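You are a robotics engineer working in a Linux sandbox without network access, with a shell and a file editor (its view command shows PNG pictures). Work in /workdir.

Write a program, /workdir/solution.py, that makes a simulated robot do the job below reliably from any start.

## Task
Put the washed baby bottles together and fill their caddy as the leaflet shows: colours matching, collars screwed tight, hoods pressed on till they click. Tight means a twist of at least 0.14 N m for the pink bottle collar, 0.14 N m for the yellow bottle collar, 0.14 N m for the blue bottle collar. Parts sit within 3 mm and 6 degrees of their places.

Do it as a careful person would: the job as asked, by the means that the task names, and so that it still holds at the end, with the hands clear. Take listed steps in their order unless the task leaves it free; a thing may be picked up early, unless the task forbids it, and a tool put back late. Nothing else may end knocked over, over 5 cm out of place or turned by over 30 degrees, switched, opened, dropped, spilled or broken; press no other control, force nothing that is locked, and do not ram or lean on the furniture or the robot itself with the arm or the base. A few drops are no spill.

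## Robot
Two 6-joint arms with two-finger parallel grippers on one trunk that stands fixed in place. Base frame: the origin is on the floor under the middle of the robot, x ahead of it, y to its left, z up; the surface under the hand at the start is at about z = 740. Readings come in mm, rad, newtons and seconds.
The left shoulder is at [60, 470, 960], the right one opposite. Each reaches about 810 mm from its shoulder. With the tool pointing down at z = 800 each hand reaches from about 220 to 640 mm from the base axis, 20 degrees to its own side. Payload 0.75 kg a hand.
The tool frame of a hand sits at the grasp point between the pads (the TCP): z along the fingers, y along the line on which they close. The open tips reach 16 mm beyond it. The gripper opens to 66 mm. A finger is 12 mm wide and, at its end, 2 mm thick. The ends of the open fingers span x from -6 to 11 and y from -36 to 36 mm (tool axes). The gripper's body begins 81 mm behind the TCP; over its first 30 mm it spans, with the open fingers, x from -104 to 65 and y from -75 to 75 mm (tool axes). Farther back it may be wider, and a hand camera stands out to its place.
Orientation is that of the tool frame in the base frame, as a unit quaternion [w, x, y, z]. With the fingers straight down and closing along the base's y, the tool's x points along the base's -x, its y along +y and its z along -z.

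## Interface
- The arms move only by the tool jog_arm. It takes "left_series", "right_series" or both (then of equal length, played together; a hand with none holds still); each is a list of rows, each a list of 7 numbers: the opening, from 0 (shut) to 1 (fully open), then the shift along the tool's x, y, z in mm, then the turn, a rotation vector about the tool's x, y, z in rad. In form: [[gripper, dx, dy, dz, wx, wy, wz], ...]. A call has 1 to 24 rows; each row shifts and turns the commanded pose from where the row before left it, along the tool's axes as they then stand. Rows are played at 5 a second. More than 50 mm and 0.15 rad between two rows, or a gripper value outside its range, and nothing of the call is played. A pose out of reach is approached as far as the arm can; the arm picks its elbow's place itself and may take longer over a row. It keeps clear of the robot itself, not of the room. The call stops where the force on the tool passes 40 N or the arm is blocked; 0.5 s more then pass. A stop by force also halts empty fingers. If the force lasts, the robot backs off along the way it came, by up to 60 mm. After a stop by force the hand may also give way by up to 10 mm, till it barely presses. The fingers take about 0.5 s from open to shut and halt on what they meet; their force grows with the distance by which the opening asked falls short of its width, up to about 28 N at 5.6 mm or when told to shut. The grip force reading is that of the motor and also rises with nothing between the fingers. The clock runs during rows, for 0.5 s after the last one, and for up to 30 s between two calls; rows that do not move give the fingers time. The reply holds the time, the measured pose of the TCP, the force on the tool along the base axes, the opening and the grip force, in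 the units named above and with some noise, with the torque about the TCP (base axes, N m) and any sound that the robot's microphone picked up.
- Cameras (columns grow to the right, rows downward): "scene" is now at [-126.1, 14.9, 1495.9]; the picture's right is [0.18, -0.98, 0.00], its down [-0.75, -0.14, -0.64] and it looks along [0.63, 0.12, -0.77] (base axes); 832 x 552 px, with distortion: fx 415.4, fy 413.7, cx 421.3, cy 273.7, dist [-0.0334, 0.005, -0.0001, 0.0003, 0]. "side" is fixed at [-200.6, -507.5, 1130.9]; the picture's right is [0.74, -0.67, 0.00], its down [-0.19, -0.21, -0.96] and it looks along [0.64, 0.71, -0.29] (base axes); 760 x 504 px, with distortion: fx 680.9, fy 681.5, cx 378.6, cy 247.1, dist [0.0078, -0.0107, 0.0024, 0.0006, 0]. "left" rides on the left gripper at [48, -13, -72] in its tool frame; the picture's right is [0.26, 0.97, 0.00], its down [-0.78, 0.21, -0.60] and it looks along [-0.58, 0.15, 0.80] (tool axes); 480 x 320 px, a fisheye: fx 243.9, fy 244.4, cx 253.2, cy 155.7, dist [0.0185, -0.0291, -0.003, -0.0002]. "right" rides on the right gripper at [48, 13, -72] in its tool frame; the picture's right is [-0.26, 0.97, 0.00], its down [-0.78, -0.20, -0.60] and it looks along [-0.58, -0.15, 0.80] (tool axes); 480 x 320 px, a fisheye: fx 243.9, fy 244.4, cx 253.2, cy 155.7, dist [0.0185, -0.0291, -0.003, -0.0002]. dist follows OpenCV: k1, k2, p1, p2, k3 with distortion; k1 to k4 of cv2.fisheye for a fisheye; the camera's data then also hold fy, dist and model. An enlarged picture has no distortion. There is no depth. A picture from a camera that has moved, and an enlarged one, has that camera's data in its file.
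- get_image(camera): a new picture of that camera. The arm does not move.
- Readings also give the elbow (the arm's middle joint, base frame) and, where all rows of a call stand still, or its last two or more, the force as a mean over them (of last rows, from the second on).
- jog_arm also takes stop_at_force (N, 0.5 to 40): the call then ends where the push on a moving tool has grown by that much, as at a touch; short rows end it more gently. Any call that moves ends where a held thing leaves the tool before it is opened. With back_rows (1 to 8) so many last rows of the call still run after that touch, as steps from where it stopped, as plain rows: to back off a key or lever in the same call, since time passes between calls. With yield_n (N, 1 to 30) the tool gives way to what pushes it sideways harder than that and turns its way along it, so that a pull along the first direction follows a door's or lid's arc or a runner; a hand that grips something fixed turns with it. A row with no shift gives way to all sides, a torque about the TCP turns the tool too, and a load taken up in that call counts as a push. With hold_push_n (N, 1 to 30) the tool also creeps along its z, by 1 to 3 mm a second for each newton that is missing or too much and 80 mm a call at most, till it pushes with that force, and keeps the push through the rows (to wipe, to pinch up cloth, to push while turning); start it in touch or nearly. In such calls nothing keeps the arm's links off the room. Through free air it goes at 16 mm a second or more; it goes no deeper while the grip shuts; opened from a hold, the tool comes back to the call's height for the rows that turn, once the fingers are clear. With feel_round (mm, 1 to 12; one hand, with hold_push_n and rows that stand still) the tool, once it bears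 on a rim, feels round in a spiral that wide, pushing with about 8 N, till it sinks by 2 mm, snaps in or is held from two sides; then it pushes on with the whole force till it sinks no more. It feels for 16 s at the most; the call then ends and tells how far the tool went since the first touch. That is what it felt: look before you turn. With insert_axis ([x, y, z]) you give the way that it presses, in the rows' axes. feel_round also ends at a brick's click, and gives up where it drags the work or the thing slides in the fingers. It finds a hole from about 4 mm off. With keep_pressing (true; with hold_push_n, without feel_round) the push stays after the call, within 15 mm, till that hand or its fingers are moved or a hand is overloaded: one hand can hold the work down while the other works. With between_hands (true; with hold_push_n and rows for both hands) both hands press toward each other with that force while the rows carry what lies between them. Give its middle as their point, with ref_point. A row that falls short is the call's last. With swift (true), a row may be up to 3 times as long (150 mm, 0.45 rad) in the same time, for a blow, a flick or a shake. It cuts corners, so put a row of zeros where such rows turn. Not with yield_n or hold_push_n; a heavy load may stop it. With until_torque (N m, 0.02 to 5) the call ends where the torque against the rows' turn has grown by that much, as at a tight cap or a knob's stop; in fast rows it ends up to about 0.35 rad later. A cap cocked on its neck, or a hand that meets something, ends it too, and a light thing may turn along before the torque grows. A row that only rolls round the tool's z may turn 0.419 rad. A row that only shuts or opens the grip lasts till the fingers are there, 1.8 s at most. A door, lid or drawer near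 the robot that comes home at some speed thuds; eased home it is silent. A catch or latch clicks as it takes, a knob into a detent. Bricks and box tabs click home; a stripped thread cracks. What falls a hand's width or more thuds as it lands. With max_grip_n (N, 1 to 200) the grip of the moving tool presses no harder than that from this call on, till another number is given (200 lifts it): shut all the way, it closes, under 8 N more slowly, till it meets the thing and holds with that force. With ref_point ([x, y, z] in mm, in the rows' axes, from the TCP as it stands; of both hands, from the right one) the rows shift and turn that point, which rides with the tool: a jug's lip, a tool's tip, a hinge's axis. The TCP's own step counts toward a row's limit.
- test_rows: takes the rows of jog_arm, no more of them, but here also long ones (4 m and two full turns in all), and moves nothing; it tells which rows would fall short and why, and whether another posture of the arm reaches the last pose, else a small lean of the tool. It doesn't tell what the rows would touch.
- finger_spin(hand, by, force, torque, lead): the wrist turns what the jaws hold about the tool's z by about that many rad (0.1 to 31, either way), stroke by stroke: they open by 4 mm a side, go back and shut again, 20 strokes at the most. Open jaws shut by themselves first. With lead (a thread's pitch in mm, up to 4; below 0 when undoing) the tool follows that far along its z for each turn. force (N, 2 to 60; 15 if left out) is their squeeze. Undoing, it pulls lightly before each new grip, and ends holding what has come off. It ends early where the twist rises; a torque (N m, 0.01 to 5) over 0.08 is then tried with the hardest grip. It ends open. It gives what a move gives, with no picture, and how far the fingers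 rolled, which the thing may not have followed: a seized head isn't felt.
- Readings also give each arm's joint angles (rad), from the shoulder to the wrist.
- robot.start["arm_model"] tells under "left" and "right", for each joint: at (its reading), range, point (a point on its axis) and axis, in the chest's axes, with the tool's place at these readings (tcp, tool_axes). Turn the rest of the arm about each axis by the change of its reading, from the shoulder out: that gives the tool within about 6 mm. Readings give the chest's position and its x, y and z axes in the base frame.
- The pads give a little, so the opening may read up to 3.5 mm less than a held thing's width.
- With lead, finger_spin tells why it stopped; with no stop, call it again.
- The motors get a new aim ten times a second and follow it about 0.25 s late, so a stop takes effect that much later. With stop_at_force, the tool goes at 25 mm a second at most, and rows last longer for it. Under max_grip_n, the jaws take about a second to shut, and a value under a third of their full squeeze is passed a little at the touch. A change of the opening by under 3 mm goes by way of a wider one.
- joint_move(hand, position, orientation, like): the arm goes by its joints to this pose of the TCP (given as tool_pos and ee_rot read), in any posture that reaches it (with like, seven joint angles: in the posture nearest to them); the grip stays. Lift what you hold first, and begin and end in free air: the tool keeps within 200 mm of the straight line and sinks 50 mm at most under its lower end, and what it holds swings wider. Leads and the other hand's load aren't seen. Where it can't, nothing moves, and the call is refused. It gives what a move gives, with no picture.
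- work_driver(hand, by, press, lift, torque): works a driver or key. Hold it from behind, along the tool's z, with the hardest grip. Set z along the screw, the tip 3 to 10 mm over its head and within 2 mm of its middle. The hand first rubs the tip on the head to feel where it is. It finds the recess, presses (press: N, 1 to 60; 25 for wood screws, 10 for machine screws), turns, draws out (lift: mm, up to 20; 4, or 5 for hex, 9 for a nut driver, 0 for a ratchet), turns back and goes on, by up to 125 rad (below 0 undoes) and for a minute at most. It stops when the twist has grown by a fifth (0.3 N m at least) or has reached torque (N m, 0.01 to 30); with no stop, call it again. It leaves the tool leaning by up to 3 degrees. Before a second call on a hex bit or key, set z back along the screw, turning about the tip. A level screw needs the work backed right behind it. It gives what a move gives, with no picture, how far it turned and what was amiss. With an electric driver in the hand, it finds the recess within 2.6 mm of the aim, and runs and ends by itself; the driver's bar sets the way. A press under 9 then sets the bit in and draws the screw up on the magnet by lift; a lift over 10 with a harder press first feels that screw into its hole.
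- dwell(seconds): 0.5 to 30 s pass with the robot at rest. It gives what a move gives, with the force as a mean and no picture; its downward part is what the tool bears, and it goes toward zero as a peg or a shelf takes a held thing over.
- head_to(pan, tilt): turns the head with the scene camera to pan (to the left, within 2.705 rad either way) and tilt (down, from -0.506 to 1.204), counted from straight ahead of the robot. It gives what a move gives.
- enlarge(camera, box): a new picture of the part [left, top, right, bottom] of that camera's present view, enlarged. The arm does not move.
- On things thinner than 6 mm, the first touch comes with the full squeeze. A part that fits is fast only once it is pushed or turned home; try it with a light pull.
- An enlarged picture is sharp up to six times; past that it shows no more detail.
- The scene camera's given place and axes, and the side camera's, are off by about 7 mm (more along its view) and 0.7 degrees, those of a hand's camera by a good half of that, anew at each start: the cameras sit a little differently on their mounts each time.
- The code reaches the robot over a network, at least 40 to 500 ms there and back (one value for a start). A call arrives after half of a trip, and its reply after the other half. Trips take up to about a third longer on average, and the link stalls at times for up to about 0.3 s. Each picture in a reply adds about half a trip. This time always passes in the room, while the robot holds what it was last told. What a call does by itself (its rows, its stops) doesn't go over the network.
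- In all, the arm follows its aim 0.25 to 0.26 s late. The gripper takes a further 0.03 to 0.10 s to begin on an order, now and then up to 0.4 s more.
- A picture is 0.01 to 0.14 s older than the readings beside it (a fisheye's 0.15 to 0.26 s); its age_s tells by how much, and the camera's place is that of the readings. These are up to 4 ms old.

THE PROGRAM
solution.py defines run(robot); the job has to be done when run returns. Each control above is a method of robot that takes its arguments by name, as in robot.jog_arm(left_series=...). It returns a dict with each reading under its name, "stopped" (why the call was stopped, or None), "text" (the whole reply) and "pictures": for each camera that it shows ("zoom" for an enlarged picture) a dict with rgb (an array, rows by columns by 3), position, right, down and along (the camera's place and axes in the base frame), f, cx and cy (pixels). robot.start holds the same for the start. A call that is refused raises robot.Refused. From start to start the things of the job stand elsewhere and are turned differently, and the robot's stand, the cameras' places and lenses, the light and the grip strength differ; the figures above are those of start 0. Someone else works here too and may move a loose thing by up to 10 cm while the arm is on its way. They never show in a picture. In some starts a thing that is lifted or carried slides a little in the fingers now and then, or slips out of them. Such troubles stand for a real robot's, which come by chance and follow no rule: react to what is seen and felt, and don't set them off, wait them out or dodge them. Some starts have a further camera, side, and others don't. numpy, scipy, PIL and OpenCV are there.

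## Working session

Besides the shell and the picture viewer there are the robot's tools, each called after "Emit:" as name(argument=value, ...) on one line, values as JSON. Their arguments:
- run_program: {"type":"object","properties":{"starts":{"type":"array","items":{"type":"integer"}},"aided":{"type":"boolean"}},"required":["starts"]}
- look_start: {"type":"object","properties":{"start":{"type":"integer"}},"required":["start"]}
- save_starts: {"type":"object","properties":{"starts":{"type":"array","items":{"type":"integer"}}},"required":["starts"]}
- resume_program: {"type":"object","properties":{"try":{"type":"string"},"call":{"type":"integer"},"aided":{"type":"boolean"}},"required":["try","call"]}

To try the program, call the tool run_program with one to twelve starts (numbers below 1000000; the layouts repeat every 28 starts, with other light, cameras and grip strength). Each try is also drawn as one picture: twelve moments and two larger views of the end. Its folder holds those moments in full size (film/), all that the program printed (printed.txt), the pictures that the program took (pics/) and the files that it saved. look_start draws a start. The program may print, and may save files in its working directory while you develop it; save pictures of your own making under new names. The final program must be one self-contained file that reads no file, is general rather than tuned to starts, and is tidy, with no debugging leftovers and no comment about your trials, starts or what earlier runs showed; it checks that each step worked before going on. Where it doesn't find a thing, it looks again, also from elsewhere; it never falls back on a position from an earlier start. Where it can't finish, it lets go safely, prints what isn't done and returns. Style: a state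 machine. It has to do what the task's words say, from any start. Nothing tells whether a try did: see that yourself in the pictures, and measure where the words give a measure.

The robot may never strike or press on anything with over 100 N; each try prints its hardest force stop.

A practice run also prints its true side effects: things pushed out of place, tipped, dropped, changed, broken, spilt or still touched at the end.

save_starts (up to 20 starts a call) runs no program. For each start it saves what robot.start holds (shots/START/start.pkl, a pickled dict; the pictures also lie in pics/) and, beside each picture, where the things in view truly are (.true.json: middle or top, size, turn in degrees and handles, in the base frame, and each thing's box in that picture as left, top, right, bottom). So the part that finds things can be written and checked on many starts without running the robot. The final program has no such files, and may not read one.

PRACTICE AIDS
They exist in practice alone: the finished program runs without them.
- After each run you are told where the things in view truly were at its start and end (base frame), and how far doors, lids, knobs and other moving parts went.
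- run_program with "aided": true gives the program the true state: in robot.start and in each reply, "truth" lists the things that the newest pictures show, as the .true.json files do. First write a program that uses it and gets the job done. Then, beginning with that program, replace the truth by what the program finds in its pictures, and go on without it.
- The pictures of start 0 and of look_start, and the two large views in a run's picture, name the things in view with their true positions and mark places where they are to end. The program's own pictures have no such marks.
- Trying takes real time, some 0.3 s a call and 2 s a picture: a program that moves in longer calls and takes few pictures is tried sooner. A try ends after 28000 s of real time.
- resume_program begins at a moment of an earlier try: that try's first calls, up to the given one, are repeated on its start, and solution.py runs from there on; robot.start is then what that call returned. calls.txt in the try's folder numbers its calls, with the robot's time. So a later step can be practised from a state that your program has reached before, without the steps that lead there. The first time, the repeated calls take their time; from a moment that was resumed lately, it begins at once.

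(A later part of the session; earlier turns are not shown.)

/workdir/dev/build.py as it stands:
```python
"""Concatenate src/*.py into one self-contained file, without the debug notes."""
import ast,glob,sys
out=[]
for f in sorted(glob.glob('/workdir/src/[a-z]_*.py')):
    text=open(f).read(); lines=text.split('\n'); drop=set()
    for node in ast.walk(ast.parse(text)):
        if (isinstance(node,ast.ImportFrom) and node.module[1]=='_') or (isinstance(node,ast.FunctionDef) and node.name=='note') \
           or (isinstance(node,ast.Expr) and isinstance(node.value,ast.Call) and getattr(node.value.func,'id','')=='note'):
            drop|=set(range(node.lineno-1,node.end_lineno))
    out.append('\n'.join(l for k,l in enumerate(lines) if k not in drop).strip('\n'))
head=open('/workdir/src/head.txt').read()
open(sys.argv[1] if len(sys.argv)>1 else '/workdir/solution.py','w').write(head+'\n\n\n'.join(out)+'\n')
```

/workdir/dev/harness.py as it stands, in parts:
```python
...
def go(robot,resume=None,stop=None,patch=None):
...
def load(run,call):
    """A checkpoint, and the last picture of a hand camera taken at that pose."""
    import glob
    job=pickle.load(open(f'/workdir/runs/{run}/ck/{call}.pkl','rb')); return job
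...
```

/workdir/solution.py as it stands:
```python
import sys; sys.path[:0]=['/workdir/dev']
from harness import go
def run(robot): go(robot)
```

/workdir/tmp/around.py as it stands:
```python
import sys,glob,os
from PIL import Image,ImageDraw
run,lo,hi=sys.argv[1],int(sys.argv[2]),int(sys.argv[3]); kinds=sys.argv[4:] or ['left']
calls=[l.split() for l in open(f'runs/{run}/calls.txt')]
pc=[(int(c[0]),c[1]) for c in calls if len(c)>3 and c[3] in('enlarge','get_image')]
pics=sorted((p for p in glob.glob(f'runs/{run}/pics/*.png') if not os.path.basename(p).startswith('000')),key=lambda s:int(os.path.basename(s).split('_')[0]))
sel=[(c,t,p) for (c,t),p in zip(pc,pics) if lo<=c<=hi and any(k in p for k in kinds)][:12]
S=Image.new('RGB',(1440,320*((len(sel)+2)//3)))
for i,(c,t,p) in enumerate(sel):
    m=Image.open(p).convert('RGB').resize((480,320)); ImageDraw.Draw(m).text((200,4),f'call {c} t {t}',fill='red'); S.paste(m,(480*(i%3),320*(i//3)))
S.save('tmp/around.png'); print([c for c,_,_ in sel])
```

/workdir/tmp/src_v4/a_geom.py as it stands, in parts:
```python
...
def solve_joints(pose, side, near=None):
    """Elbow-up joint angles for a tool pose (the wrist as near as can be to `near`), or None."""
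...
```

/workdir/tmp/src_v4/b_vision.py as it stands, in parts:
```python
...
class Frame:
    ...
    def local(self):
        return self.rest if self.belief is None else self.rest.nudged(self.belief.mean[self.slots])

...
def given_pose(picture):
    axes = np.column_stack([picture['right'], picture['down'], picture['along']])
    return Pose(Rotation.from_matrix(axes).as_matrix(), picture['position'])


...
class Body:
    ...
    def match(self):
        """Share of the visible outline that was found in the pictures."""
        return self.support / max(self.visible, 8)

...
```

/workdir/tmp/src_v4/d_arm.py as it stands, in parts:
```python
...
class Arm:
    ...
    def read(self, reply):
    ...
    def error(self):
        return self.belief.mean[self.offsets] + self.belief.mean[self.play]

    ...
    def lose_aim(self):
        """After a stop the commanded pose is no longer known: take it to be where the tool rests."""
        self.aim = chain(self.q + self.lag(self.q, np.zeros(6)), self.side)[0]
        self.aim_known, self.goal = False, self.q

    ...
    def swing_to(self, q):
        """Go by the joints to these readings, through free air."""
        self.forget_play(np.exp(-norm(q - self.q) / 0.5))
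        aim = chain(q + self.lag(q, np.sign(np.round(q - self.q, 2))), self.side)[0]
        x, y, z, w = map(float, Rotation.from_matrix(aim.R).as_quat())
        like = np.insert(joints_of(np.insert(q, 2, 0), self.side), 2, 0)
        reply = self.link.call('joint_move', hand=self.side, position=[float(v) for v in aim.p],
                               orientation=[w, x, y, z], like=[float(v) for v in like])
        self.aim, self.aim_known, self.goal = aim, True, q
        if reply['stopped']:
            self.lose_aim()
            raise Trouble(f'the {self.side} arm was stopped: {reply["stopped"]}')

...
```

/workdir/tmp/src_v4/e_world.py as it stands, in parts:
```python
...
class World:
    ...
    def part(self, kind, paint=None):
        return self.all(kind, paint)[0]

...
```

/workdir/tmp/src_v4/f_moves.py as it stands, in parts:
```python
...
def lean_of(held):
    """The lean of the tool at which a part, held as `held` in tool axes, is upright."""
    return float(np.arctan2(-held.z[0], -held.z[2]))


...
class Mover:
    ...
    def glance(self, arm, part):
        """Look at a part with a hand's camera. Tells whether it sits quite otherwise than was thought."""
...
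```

Emit:
run_program(starts=[215,218], aided=true)

```text
start 215: the program ran to its end; ended at 1227 s after 701 calls; force stops 0; side effects: none; picture: runs/035_start215/film.png
truly, at the start (base frame, mm): pink baby bottle middle [507.0, 431.0, 800.0], turned 92.0 degrees; bottle teat middle [314.0, 277.0, 760.0], turned 81.0 degrees; yellow baby bottle middle [592.0, 435.0, 800.0], turned 162.0 degrees; bottle teat middle [412.0, 282.0, 760.0], turned 71.0 degrees; blue baby bottle middle [422.0, 428.0, 800.0], turned -128.0 degrees; bottle teat middle [304.0, 190.0, 760.0], turned 116.0 degrees; teat brush middle [594.0, 373.0, 805.0], turned 92.0 degrees; pink bottle collar middle [645.0, -41.0, 751.0], turned 53.0 degrees; pink bottle hood middle [528.0, -61.0, 762.0], turned 83.0 degrees; yellow bottle collar middle [332.0, -5.0, 751.0], turned 80.0 degrees; yellow bottle hood middle [623.0, -156.0, 762.0], turned 66.0 degrees; blue bottle collar middle [434.0, -37.0, 751.0], turned 98.0 degrees; blue bottle hood middle [298.0, -74.0, 762.0], turned 99.0 degrees; bottle drying board middle [507.0, 411.0, 765.0], turned -88.0 degrees; baby bottle caddy middle [495.0, 175.0, 760.0], turned -90.0 degrees; juicer lid middle [350.0, -355.0, 782.0], turned 90.0 degrees
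truly, at the end (base frame, mm): pink baby bottle middle [495.0, 280.0, 801.0], turned 35.0 degrees; bottle teat middle [495.0, 195.0, 870.0], turned -19.0 degrees; yellow baby bottle middle [495.0, 195.0, 801.0], turned -156.0 degrees; bottle teat middle [494.0, 110.0, 870.0], turned 22.0 degrees; blue baby bottle middle [495.0, 110.0, 801.0], turned -135.0 degrees; bottle teat middle [496.0, 280.0, 870.0], turned 116.0 degrees; teat brush middle [496.0, 50.0, 806.0], turned 178.0 degrees; pink bottle collar middle [495.0, 280.0, 854.0], turned 170.0 degrees; pink bottle hood middle [495.0, 280.0, 880.0], turned 128.0 degrees; yellow bottle collar middle [495.0, 195.0, 854.0], turned 100.0 degrees; yellow bottle hood middle [495.0, 195.0, 880.0], turned 112.0 degrees; blue bottle collar middle [495.0, 110.0, 854.0], turned 169.0 degrees; blue bottle hood middle [495.0, 110.0, 880.0], turned 125.0 degrees; juicer lid middle [350.0, -355.0, 782.0], turned 90.0 degrees; juicer motor middle [470.0, -525.0, 802.0], turned -90.0 degrees; juicer auger middle [400.0, -655.0, 773.0], turned 107.0 degrees

start 218: the program ran to its end; ended at 1292 s after 690 calls; force stops 0; side effects: none; picture: runs/035_start218/film.png
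truly, at the start (base frame, mm): pink baby bottle middle [442.0, 479.0, 800.0], turned 96.0 degrees; bottle teat middle [373.0, 298.0, 760.0], turned 120.0 degrees; yellow baby bottle middle [527.0, 487.0, 800.0], turned 166.0 degrees; bottle teat middle [406.0, 173.0, 760.0], turned 111.0 degrees; blue baby bottle middle [358.0, 471.0, 800.0], turned -124.0 degrees; bottle teat middle [347.0, 62.0, 760.0], turned 97.0 degrees; teat brush middle [533.0, 426.0, 805.0], turned 96.0 degrees; pink bottle collar middle [595.0, -22.0, 751.0], turned 77.0 degrees; pink bottle hood middle [443.0, -148.0, 762.0], turned 75.0 degrees; yellow bottle collar middle [317.0, -22.0, 751.0], turned 92.0 degrees; yellow bottle hood middle [526.0, -136.0, 762.0], turned 101.0 degrees; blue bottle collar middle [386.0, -64.0, 751.0], turned 75.0 degrees; blue bottle hood middle [367.0, -138.0, 762.0], turned 100.0 degrees; bottle drying board middle [444.0, 459.0, 765.0], turned -84.0 degrees; baby bottle caddy middle [495.0, 175.0, 760.0], turned -90.0 degrees; juicer lid middle [350.0, -355.0, 782.0], turned 90.0 degrees
truly, at the end (base frame, mm): pink baby bottle middle [496.0, 280.0, 801.0], turned 5.0 degrees; bottle teat middle [495.0, 195.0, 870.0], turned 104.0 degrees; yellow baby bottle middle [495.0, 195.0, 801.0], turned -76.0 degrees; bottle teat middle [495.0, 110.0, 870.0], turned 10.0 degrees; blue baby bottle middle [494.0, 110.0, 801.0], turned 167.0 degrees; bottle teat middle [495.0, 280.0, 870.0], turned 70.0 degrees; teat brush middle [496.0, 49.0, 806.0], turned 107.0 degrees; pink bottle collar middle [496.0, 280.0, 854.0], turned 166.0 degrees; pink bottle hood middle [496.0, 280.0, 880.0], turned 126.0 degrees; yellow bottle collar middle [495.0, 195.0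, 854.0], turned -178.0 degrees; yellow bottle hood middle [495.0, 195.0, 880.0], turned 145.0 degrees; blue bottle collar middle [494.0, 110.0, 854.0], turned 89.0 degrees; blue bottle hood middle [494.0, 110.0, 880.0], turned 131.0 degrees; juicer lid middle [350.0, -355.0, 782.0], turned 90.0 degrees; juicer motor middle [470.0, -525.0, 802.0], turned -90.0 degrees; bottle drying board middle [444.0, 459.0, 765.0], turned -84.0 degrees
```

```bash
cd /workdir; python3 dev/build.py; grep -n -E '^[A-Z_]+:|Traceback|^The |^Not|^All|found pink collar|in the way' runs/035_start215/log.txt | cut -c1-160; grep -n -A3 '== PICK pink collar' runs/035_start215/log.txt | cut -c1-150; sed -n '/== PICK brush/,$p' runs/035_start218/log.txt | grep -v -E 'truth|look' | cut -c1-150 | head -40; sed -n 75,163p src/a_geom.py
```

```text
27:     found pink collar [657. -43. 751.] [0. 0. 1.] 0.85
48:     in the way teat
1386:All is done.
920:     == PICK pink collar
921-CHECKPOINT 475 PICK
922-     plan right -13.6 [36. 45.] False
923-   #476 t836 jog_a l n19  p[ 269.4  437.  1009.9] w63.5 g0.0 F[ 5.1 -3.1  2.9] Mz0.01  
--
974:     == PICK pink collar
975-CHECKPOINT 503 PICK
976-     plan left 12.0 [-46.   0.] False
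977-   #504 t880 jog_a r n22  p[ 267.9 -437.9 1008. ] w63.5 g0.0 F[6.  2.  0.3] Mz-0.02  
     == PICK brush
CHECKPOINT 661 PICK
     plan left 3.4 [14. 45.] False
   #662 t1238 jog_a l n24  p[519.5 350.6 941.3] w29.8 g0.0 F[ 9.  -1.6 -3.6] Mz-0.23  
   #663 t1241 jog_a l n11  p[480.5 410.4 858.9] w29.8 g0.1 F[ 1.  -1.1  3.6] Mz0.12  
   #665 t1242 jog_a l n2  p[502.9 415.6 833. ] w29.8 g0.0 F[-6.5  1.5  4.1] Mz0.2  
   #667 t1244 jog_a l n2  p[521.5 423.  815.6] w29.8 g0.1 F[-6.5  0.7  4.8] Mz0.24  
   #668 t1246 jog_a l n5  p[532.5 422.3 805.2] w29.8 g0.0 F[-6.2  0.4  4.9] Mz0.12  
     miss [ 0.4 -0.2 -0.5] 0.1
   #670 t1249 jog_a l n5 {'max_grip_n': 200} p[533.6 423.  805. ] w12.5 g33.4 F[-4.8  0.1  5.1] Mz0.25  
   #671 t1251 jog_a l n6  p[531.1 422.5 860. ] w12.5 g33.5 F[ 1.5 -1.4 -5.4] Mz0.13  
     == CARRY brush
CHECKPOINT 672 CARRY
     == PLACE brush
CHECKPOINT 672 PLACE
   #673 t1258 jog_a l n24  p[540.8 115.8 976.5] w12.5 g33.5 F[-10.4   4.4  -0.7] Mz0.22  
   #674 t1263 jog_a l n24  p[495.3  42.2 904.9] w12.5 g33.3 F[-2.4  3.3  2.9] Mz0.09  
   #675 t1265 jog_a l n3  p[493.8  44.7 881.1] w12.5 g33.0 F[-6.   8.7  1.9] Mz-0.08  
   #677 t1267 jog_a l n2  p[497.1  46.8 859.5] w12.5 g33.2 F[-1.4 -0.5  3. ] Mz0.18  
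   #678 t1269 jog_a l n5  p[494.9  46.1 843. ] w12.5 g32.6 F[-1.7  2.7  2.8] Mz0.23  
     miss [ 0.6  0.1 -0.4] 0.3
   #680 t1273 jog_a l n6  p[495.6  44.4 827.6] w12.5 g32.9 F[-0.8 -2.2  4.2] Mz0.23  
     height 21 22.1
   #681 t1275 jog_a l n7  p[496.   44.5 807.6] w12.5 g33.4 F[-8.6 11.5  5.9] Mz0.1  
     height -1.0 2.1
     == RELEASE brush
CHECKPOINT 681 RELEASE
   #682 t1277 jog_a l n4  p[495.5  44.4 805.6] w29.5 g0.0 F[-9.6 13.4  3.1] Mz0.0  
   #683 t1278 jog_a l n5  p[456.1  27.2 846.1] w29.5 g0.0 F[  7.4 -13.1  -5.6] Mz-0.2  
     == CHECK brush
CHECKPOINT 683 CHECK
     sits [ 0.2 -0.2  0. ] 0.1 1.0
     == CHOOSE brush
CHECKPOINT 684 CHOOSE
     == INSPECT brush
CHECKPOINT 687 INSPECT
   #688 t1290 jog_a l n24  p[ 261.8  439.9 1035.3] w29.5 g0.1 F[ 0.2 -1.4  3.3] Mz0.01  
   #689 t1292 jog_a l n7  p[ 268.3  438.  1010.1] w29.5 g0.2 F[0.1 0.  1.8] Mz0.0  
     sits [  0.4   0.1 110.2] 0.2 1.0
     sits [  0.2  -0.1 110.4] 0.4 0.95
    def blend(self, other, s):
        return Pose(turn(s * turn_vector(other.R @ self.R.T)) @ self.R, self.p + s * (other.p - self.p))

    def offset_to(self, other):
        """Shift and turn, along the base axes, that lead to the other pose."""
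        return np.r_[other.p - self.p, turn_vector(other.R @ self.R.T)]

    def nudged(self, offset):
        return Pose(turn(offset[3:]) @ self.R, self.p + offset[:3])

    @property
    def z(self):
        return self.R[:, 2]


# -------------------------------------------------------------- kinematics

SHOULDER = {'left': np.array([60., 470, 960]), 'right': np.array([60., -470, 960])}
UPPER_ARM = np.array([60., 0, 300])
FOREARM, HAND = 300.0, 200.0
JOINT_LOW = np.array([-3.054, -1.815, 0.035, -3.054, -1.832, -3.054])
JOINT_HIGH = np.array([3.054, 1.2217, 3.106, 3.054, 2.199, 3.054])
JOINT_AXES = (Z, Y, Y, X, Y, X)
TOOL_IN_WRIST = turn(Y * np.pi / 2)


def joints_of(reading, side):
    """The six joint angles, with the same sense of turning for both arms."""
    s = -1 if side == 'left' else 1
    return np.array(reading)[[0, 1, 3, 4, 5, 6]] * [s, 1, 1, s, 1, s]


def chain(q, side):
    """Tool pose, and a point on each joint's axis and its direction."""
    return cached_chain(tuple(q), side)


@lru_cache(maxsize=64)
def cached_chain(q, side):
    links = (0 * X, UPPER_ARM, FOREARM * X, 0 * X, HAND * X, 0 * X)
    R, p, points, axes = np.eye(3), SHOULDER[side], [], []
    for angle, axis, link in zip(np.subtract(q, [0, 0, np.pi / 2, 0, 0, 0]), JOINT_AXES, links):
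        points.append(p)
        axes.append(R @ axis)
        R = R @ turn(axis * angle)
        p = p + R @ link
    return Pose(R @ TOOL_IN_WRIST, p), np.array(points), np.array(axes)


def jacobian(q, side):
    tool, points, axes = chain(q, side)
    return np.vstack([np.cross(axes, tool.p - points).T, axes.T])


def solve_joints(pose, side, near=None):
    """Elbow-up joint angles for a tool pose (the wrist as near as can be to `near`), or None."""
    w = pose.p - HAND * pose.z - SHOULDER[side]
    upper, span = norm(UPPER_ARM), norm(w)
    if not 60 < span < upper + FOREARM - 0.5:
        return None
    lean = np.arctan2(UPPER_ARM[0], UPPER_ARM[2])
    at_shoulder = np.arccos((upper ** 2 + span ** 2 - FOREARM ** 2) / (2 * upper * span))
    at_elbow = np.arccos((upper ** 2 + FOREARM ** 2 - span ** 2) / (2 * upper * FOREARM))
    q = np.array([np.arctan2(w[1], w[0]), np.arctan2(norm(w[:2]), w[2]) - at_shoulder - lean,
                  np.pi - at_elbow + lean, 0, 0, 0])
    M = (turn(Z * q[0]) @ turn(Y * (q[1] + q[2] - np.pi / 2))).T @ pose.R @ TOOL_IN_WRIST.T
    q[3:] = np.arctan2(M[1, 0], -M[2, 0]), np.arccos(np.clip(M[0, 0], -1, 1)), np.arctan2(M[0, 1], M[0, 2])
    flipped = np.r_[q[:3], wrap(q[3] + np.pi), -q[4], wrap(q[5] + np.pi)]
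    if near is None:
        return q if abs(q[3]) <= abs(flipped[3]) else flipped
    return min((q, flipped), key=lambda c: norm(c - near))


def joint_margin(q):
    return -1.0 if q is None else float(min((q - JOINT_LOW).min(), (JOINT_HIGH - q).min()))


def heading(point, side):
    d = np.asarray(point)[:2] - SHOULDER[side][:2]
    return float(np.arctan2(d[1], d[0]))


def pointing(yaw, lean=0.0, roll=0.0):
    """Tool axes: down, leaning toward the direction `yaw` by `lean`, the camera on the near side."""
    return turn(Z * yaw) @ turn(Y * (np.pi - lean)) @ turn(Z * roll)


def note(*words):
    print('    ', *words)
```

```bash
cd /workdir; python3 tmp/around.py 034_start218 676 770 left; python3 - <<'E'
import sys,glob,os,json; sys.path[:0]=['/workdir/dev']
from harness import *
run='034_start218'
calls=[l.split() for l in open(f'runs/{run}/calls.txt')]
pc=[int(c[0]) for c in calls if len(c)>3 and c[3] in('enlarge','get_image')]
pics=sorted((p for p in glob.glob(f'runs/{run}/pics/*.png') if not os.path.basename(p).startswith('000')),key=lambda s:int(os.path.basename(s).split('_')[0]))
job=load('035_start218',672); arm=job.left
for c,p in zip(pc,pics):
    if c>=676 and 'left' in p:
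        d=json.load(open(p[:-4]+'.json')); r=given_pose(d)@arm.camera.rest.inv(); q=solve_joints(r,'left')
        print(c,os.path.basename(p),r.p.round(),'z',r.z.round(2),'q',None if q is None else q.round(2))
print('offsets',np.degrees(arm.error[:6]).round(1), job.part.frame.local.p.round(1), np.degrees(lean_of(job.part.frame.local)))
E
```

```text
[676, 678, 681, 684, 723, 725, 729, 734, 736, 739, 745, 752]
676 735_left.png [480. 423. 854.] z [ 0.66  0.18 -0.73] q [-0.28  0.21  2.29 -1.48 -0.36  0.93]
678 737_left.png [503. 431. 827.] z [ 0.65  0.18 -0.74] q [-0.23  0.33  2.22 -1.33 -0.34  0.8 ]
681 740_left.png [530. 440. 799.] z [ 0.65  0.19 -0.74] q [-0.2   0.47  2.12 -1.21 -0.34  0.71]
684 743_left.png [533. 435. 858.] z [ 0.66  0.16 -0.73] q [-0.2   0.3   2.11  1.48  0.3  -1.95]
723 789_left.png [398.  26. 805.] z [ 0.56 -0.09 -0.82] q [-1.08  0.71  1.5   0.78  0.7   1.62]
725 791_left.png [400.  23. 766.] z [ 0.57 -0.1  -0.82] q [-1.08  0.8   1.48  0.87  0.64  1.51]
729 795_left.png [358.  33. 807.] z [ 0.57 -0.09 -0.82] q [-1.16  0.64  1.63  0.85  0.7   1.47]
734 800_left.png [354.  33. 810.] z [ 0.52 -0.07 -0.85] q [-1.15  0.64  1.59  0.73  0.74  1.58]
736 802_left.png [375.  29. 785.] z [ 0.52 -0.07 -0.85] q [-1.11  0.72  1.53  0.75  0.7   1.58]
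739 805_left.png [398.  24. 753.] z [ 0.53 -0.07 -0.85] q [-1.08  0.83  1.45  0.78  0.66  1.58]
745 811_left.png [359.  31. 814.] z [ 0.43 -0.07 -0.9 ] q [-1.11  0.64  1.53  0.54  0.77  1.79]
752 818_left.png [418.   6. 841.] z [-0.09 -0.04 -1.  ] q [-0.88  1.07  0.55 -0.09  1.55 -0.71]
758 824_left.png [360.  29. 815.] z [ 0.44 -0.06 -0.9 ] q [-1.11  0.65  1.51  0.54  0.79  1.78]
760 826_left.png [380.  26. 788.] z [ 0.44 -0.07 -0.89] q [-1.08  0.73  1.46  0.56  0.74  1.78]
768 835_left.png [388.  83. 855.] z [ 0.31 -0.7  -0.65] q [-0.75  0.39  2.05  1.18 -0.32 -1.1 ]
offsets [-1.8  0.2  0.   5.2 -1.9  1.3] [37.5  0.2 43.5] 45.69100399603624
```

View /workdir/tmp/around.png

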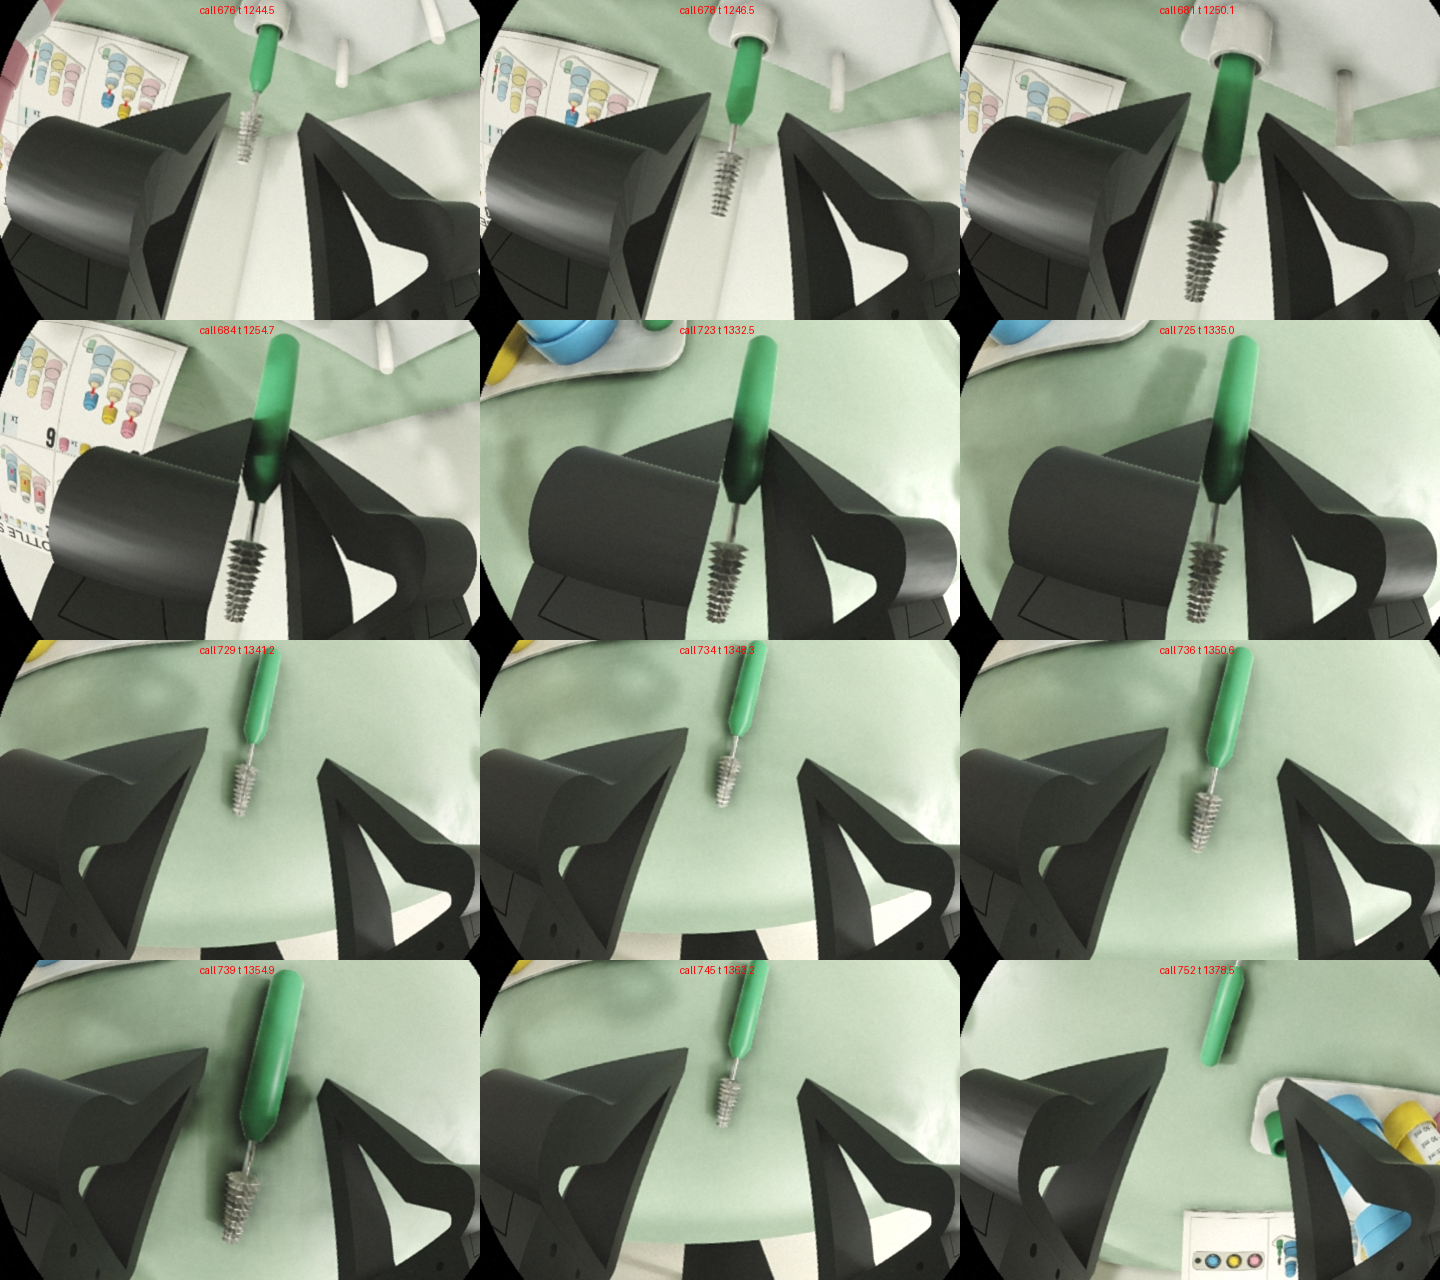

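```bash
cd /workdir; cat > tmp/cross.py <<'E'
import glob,json,re,numpy as np,collections
rows=[]
for f in sorted(glob.glob('runs/0[23][0-9]_*/lags.txt')):
    run=f[5:-9]; state={}; st='?'
    for l in open(f'runs/{run}/log.txt'):
        m=re.match(r'\s+== (.*)',l)
        if m: st=m[1]
        m=re.match(r'\s+#(\d+) t\d+ (\w+)',l)
        if m: state[int(m[1])]=(st,m[2])
    last={}; R=[json.loads(l) for l in open(f)]
    for i,(c,side,n,qa,q,goal) in enumerate(R):
        q,goal=np.array(q),np.array(goal)
        final=i+1==len(R) or R[i+1][5]!=list(goal)
        if not final: continue
        if side in last and (np.sign(last[side][4])!=np.sign(goal[4]) or abs(q-goal).max()>0.2):
            rows.append((abs(q-goal).max()>0.2,side,state.get(c,('?',))[0],last[side][3:].round(2),goal[3:].round(2),q[3:].round(2),run,c,state.get(c+1,('',''))[1]))
        last[side]=q if abs(q-goal).max()<0.2 else goal
print(len(rows),collections.Counter((r[0],r[1],r[2].split()[0]+' '+r[2].split()[-1]) for r in rows))
for r in rows:
    if r[0]: print(*r)
ok=[r for r in rows if not r[0]]
print('followed: |q3| of the negative end',np.percentile([abs((r[3] if r[3][1]<0 else r[4])[0]) for r in ok],[0,25,50,75,90,100]).round(2))
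E
python3 tmp/cross.py | cut -c1-900 | head -50
```

```text
326 Counter({(np.False_, 'right', 'HAND_ACROSS bottle'): 125, (np.False_, 'right', 'HAND_BACK bottle'): 124, (np.False_, 'left', 'PICK brush'): 29, (np.False_, 'left', 'PLACE brush'): 26, (np.False_, 'right', 'PICK hood'): 5, (np.False_, 'right', 'FERRY hood'): 3, (np.True_, 'left', 'PLACE brush'): 2, (np.True_, 'left', 'PLACE hood'): 1, (np.True_, 'right', 'FERRY collar'): 1, (np.True_, 'right', 'TURN_OVER bottle'): 1, (np.False_, 'right', 'FIND bottle'): 1, (np.True_, 'left', 'PLACE teat'): 1, (np.True_, 'left', 'PLACE collar'): 1, (np.False_, 'left', 'RECOVER brush'): 1, (np.False_, 'left', 'FERRY collar'): 1, (np.False_, 'left', 'PICK bottle'): 1, (np.True_, 'left', 'PLACE bottle'): 1, (np.True_, 'right', 'HAND_ACROSS hood'): 1, (np.False_, 'right', 'HAND_BACK hood'): 1})
True left PLACE pink hood [0.01 1.39 0.04] [0.01 1.37 0.04] [0.01 1.38 0.04] 020_start29 447 
True right FERRY pink collar [-0.05  1.29 -0.01] [-0.06  1.03 -0.01] [-0.06  1.13 -0.01] 020_start32 470 
True left PLACE brush [ 1.23 -0.21 -1.05] [ 0.82  1.31 -1.68] [ 1.01  0.55 -1.36] 020_start32 727 
True right TURN_OVER blue bottle [-0.85 -1.13 -2.65] [-0.86 -1.13  0.49] [-0.86 -1.14 -1.69] 020_start39 56 
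True left PLACE teat [ 0.    0.78 -0.03] [ 0.    1.32 -0.02] [ 0.    1.02 -0.03] 020_start41 214 
True left PLACE yellow collar [ 0.01  1.43 -0.02] [ 0.01  1.45 -1.63] [ 0.01  1.44 -0.78] 020_start41 328 
True left PLACE blue bottle [ 0.02  1.42 -0.98] [ 0.05  1.59 -0.01] [ 0.03  1.47 -0.71] 020_start45 106 
True right HAND_ACROSS blue hood [0.03 1.47 0.14] [-0.89 -1.17 -2.73] [-0.7   0.02 -1.25] 020_start51 675 joint
True left PLACE brush [-1.32 -0.16  1.12] [ 0.8   1.35 -1.67] [-0.11  0.66 -0.45] 020_start51 731 
followed: |q3| of the negative end [0.   0.89 0.94 0.97 1.05 2.06]
```

```bash
cd /workdir; cat > dev/stub_brush.py <<'E'
"""Practice only: goes on from call 683 of 034_start218 with the belief of a like run."""
import sys; sys.path[:0]=['/workdir/dev']
from harness import *
def run(robot):
    def patch(job):
        call=job.link.call
        def c(name,**a):
            r=call(name,**a)
            if name in('jog_arm','joint_move'): print('      q',job.left.q.round(2),'goal',np.round(job.left.goal,2))
            return r
        job.link.call=c
        for arm in job.link.arms.values(): arm.read(robot.start); arm.lose_aim()
        print('q at start',job.left.q.round(2))
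        job.left.swing_to(job.left.q); job.mover.glance(job.left,job.part); job.mover.glance(job.left,job.part)
    go(robot,resume='/workdir/runs/035_start218/ck/672.pkl',patch=patch)
E
cp dev/stub_brush.py solution.py
```

```text
(no output)
```

Emit:
resume_program(try="034_start218", call=683, aided=true)

```text
start 218: the program ran to its end; ended at 1297 s after 21 calls; force stops 0; side effects: none; picture: runs/036_start218/film.png
truly, at the start (base frame, mm): pink baby bottle middle [442.0, 479.0, 800.0], turned 96.0 degrees; bottle teat middle [373.0, 298.0, 760.0], turned 120.0 degrees; yellow baby bottle middle [527.0, 487.0, 800.0], turned 166.0 degrees; bottle teat middle [406.0, 173.0, 760.0], turned 111.0 degrees; blue baby bottle middle [358.0, 471.0, 800.0], turned -124.0 degrees; bottle teat middle [347.0, 62.0, 760.0], turned 97.0 degrees; teat brush middle [533.0, 426.0, 805.0], turned 96.0 degrees; pink bottle collar middle [595.0, -22.0, 751.0], turned 77.0 degrees; pink bottle hood middle [443.0, -148.0, 762.0], turned 75.0 degrees; yellow bottle collar middle [317.0, -22.0, 751.0], turned 92.0 degrees; yellow bottle hood middle [526.0, -136.0, 762.0], turned 101.0 degrees; blue bottle collar middle [386.0, -64.0, 751.0], turned 75.0 degrees; blue bottle hood middle [367.0, -138.0, 762.0], turned 100.0 degrees; bottle drying board middle [444.0, 459.0, 765.0], turned -84.0 degrees; baby bottle caddy middle [495.0, 175.0, 760.0], turned -90.0 degrees; juicer lid middle [350.0, -355.0, 782.0], turned 90.0 degrees
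truly, at the end (base frame, mm): pink baby bottle middle [495.0, 281.0, 801.0], turned 10.0 degrees; bottle teat middle [494.0, 196.0, 870.0], turned 114.0 degrees; yellow baby bottle middle [494.0, 197.0, 801.0], turned -71.0 degrees; bottle teat middle [494.0, 111.0, 870.0], turned 0.0 degrees; blue baby bottle middle [494.0, 111.0, 801.0], turned 165.0 degrees; bottle teat middle [494.0, 281.0, 870.0], turned 77.0 degrees; teat brush middle [493.0, 51.0, 806.0], turned 107.0 degrees; pink bottle collar middle [495.0, 281.0, 854.0], turned 177.0 degrees; pink bottle hood middle [495.0, 281.0, 880.0], turned 123.0 degrees; yellow bottle collar middle [494.0, 197.0, 854.0], turned -171.0 degrees; yellow bottle hood middle [494.0, 197.0, 880.0], turned 146.0 degrees; blue bottle collar middle [494.0, 111.0, 854.0], turned 84.0 degrees; blue bottle hood middle [494.0, 111.0, 880.0], turned 133.0 degrees; juicer lid middle [350.0, -355.0, 782.0], turned 90.0 degrees; juicer motor middle [470.0, -525.0, 802.0], turned -90.0 degrees; bottle drying board middle [444.0, 460.0, 765.0], turned -84.0 degrees
```

```bash
cd /workdir; grep -v -E 'truth|look' runs/036_start218/log.txt | cut -c1-150 | head -24
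cat > dev/stub_probe.py <<'E'
"""Practice only: prints the joints at a moment of an earlier try."""
def run(robot):
    print(robot.start['left_joint angles'], robot.start['left_tool_pos'], robot.start['left_ee_rot'], robot.start['stopped'])
E
cp dev/stub_probe.py solution.py
```

```text
q at start [-0.19  0.3   2.11 -1.67 -0.29  1.2 ]
   #673 t1255 joint l n0  p[533.6 421.7 863.6] w12.5 g33.5 F[ 4.  -0.3 -1.6] Mz0.07  
      q [-0.2   0.3   2.11 -1.65 -0.29  1.18] goal [-0.19  0.3   2.11 -1.67 -0.29  1.2 ]
     == PLACE brush
CHECKPOINT 675 PLACE
   #676 t1263 jog_a l n24  p[539.7 113.1 976.3] w12.5 g33.2 F[-9.5  5.3  0. ] Mz0.15  
      q [-0.53  0.39  1.55 -0.63  0.44 -0.04] goal [-0.98  0.97  0.81  0.73  1.39 -1.67]
   #677 t1268 jog_a l n24  p[493.5  41.1 901.3] w12.5 g33.3 F[-9.1 14.2  0.2] Mz-0.18  
      q [-0.98  0.93  0.8   0.73  1.39 -1.66] goal [-0.98  0.97  0.81  0.73  1.39 -1.67]
   #678 t1270 jog_a l n3  p[492.2  43.  881.8] w12.5 g32.9 F[-7.1 11.2  0.2] Mz-0.08  
      q [-0.98  0.96  0.81  0.73  1.39 -1.67] goal [-0.98  0.97  0.81  0.73  1.39 -1.67]
   #680 t1273 jog_a l n2  p[496.6  46.3 861. ] w12.5 g32.9 F[ 1.  -2.2  3.3] Mz0.14  
      q [-0.97  0.98  0.84  0.73  1.35 -1.69] goal [-0.97  0.98  0.84  0.73  1.34 -1.69]
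   #681 t1274 jog_a l n5  p[494.6  45.  845.2] w12.5 g32.9 F[ 1.9 -3.5  3.9] Mz0.24  
      q [-0.97  1.    0.84  0.73  1.33 -1.71] goal [-0.97  1.01  0.85  0.74  1.33 -1.72]
     miss [-0.3  0.6 -2.6] 0.1
   #683 t1278 jog_a l n6  p[493.9  43.7 833.9] w12.5 g32.9 F[-6.   4.9 11.9] Mz0.07  
      q [-0.97  1.02  0.85  0.73  1.32 -1.72] goal [-0.97  1.03  0.86  0.73  1.3  -1.74]
     height 21 28.2
   #684 t1280 jog_a l n7  p[494.7  44.3 807.7] w12.5 g32.9 F[-5.7  5.7  6.6] Mz0.25  
      q [-0.97  1.06  0.85  0.74  1.28 -1.76] goal [-0.97  1.07  0.85  0.74  1.28 -1.76]
     height -1.0 1.9
     == RELEASE brush
CHECKPOINT 684 RELEASE
```

Emit:
resume_program(try="034_start218", call=687, aided=true)

```text
start 218: the program ran to its end; ended at 1269 s after 0 calls; force stops 0; side effects: bb hood blue is still touched; bb brush is still touched; picture: runs/037_start218/film.png
truly, at the start (base frame, mm): pink baby bottle middle [442.0, 479.0, 800.0], turned 96.0 degrees; bottle teat middle [373.0, 298.0, 760.0], turned 120.0 degrees; yellow baby bottle middle [527.0, 487.0, 800.0], turned 166.0 degrees; bottle teat middle [406.0, 173.0, 760.0], turned 111.0 degrees; blue baby bottle middle [358.0, 471.0, 800.0], turned -124.0 degrees; bottle teat middle [347.0, 62.0, 760.0], turned 97.0 degrees; teat brush middle [533.0, 426.0, 805.0], turned 96.0 degrees; pink bottle collar middle [595.0, -22.0, 751.0], turned 77.0 degrees; pink bottle hood middle [443.0, -148.0, 762.0], turned 75.0 degrees; yellow bottle collar middle [317.0, -22.0, 751.0], turned 92.0 degrees; yellow bottle hood middle [526.0, -136.0, 762.0], turned 101.0 degrees; blue bottle collar middle [386.0, -64.0, 751.0], turned 75.0 degrees; blue bottle hood middle [367.0, -138.0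, 762.0], turned 100.0 degrees; bottle drying board middle [444.0, 459.0, 765.0], turned -84.0 degrees; baby bottle caddy middle [495.0, 175.0, 760.0], turned -90.0 degrees; juicer lid middle [350.0, -355.0, 782.0], turned 90.0 degrees
truly, at the end (base frame, mm): pink baby bottle middle [495.0, 281.0, 801.0], turned 10.0 degrees; yellow baby bottle middle [494.0, 197.0, 801.0], turned -71.0 degrees; blue baby bottle middle [499.0, 111.0, 804.0], turned 166.0 degrees; teat brush middle [582.0, 199.0, 917.0], turned 129.0 degrees; pink bottle collar middle [495.0, 281.0, 854.0], turned 177.0 degrees; pink bottle hood middle [495.0, 281.0, 880.0], turned 122.0 degrees; yellow bottle collar middle [494.0, 197.0, 854.0], turned -171.0 degrees; yellow bottle hood middle [494.0, 197.0, 880.0], turned 146.0 degrees; blue bottle collar middle [507.0, 111.0, 856.0], turned 86.0 degrees; blue bottle hood middle [511.0, 110.0, 881.0], turned 135.0 degrees; baby bottle leaflet middle [747.0, 171.0, 873.0], turned -92.0 degrees; baby bottle caddy middle [494.0, 177.0, 760.0], turned -91.0 degrees; juicer lid middle [350.0, -355.0, 782.0], turned 90.0 degrees; juicer motor middle [470.0, -525.0, 802.0], turned -90.0 degrees; bottle drying board middle [444.0, 460.0, 765.0], turned -84.0 degrees; juicer auger middle [400.0, -655.0, 773.0], turned 107.0 degrees
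[0.749, 0.871, 0.0, 1.019, 2.122, -1.335, -1.098] [586.6, 206.8, 902.0] [0.456, -0.42, 0.776, 0.118] None
```

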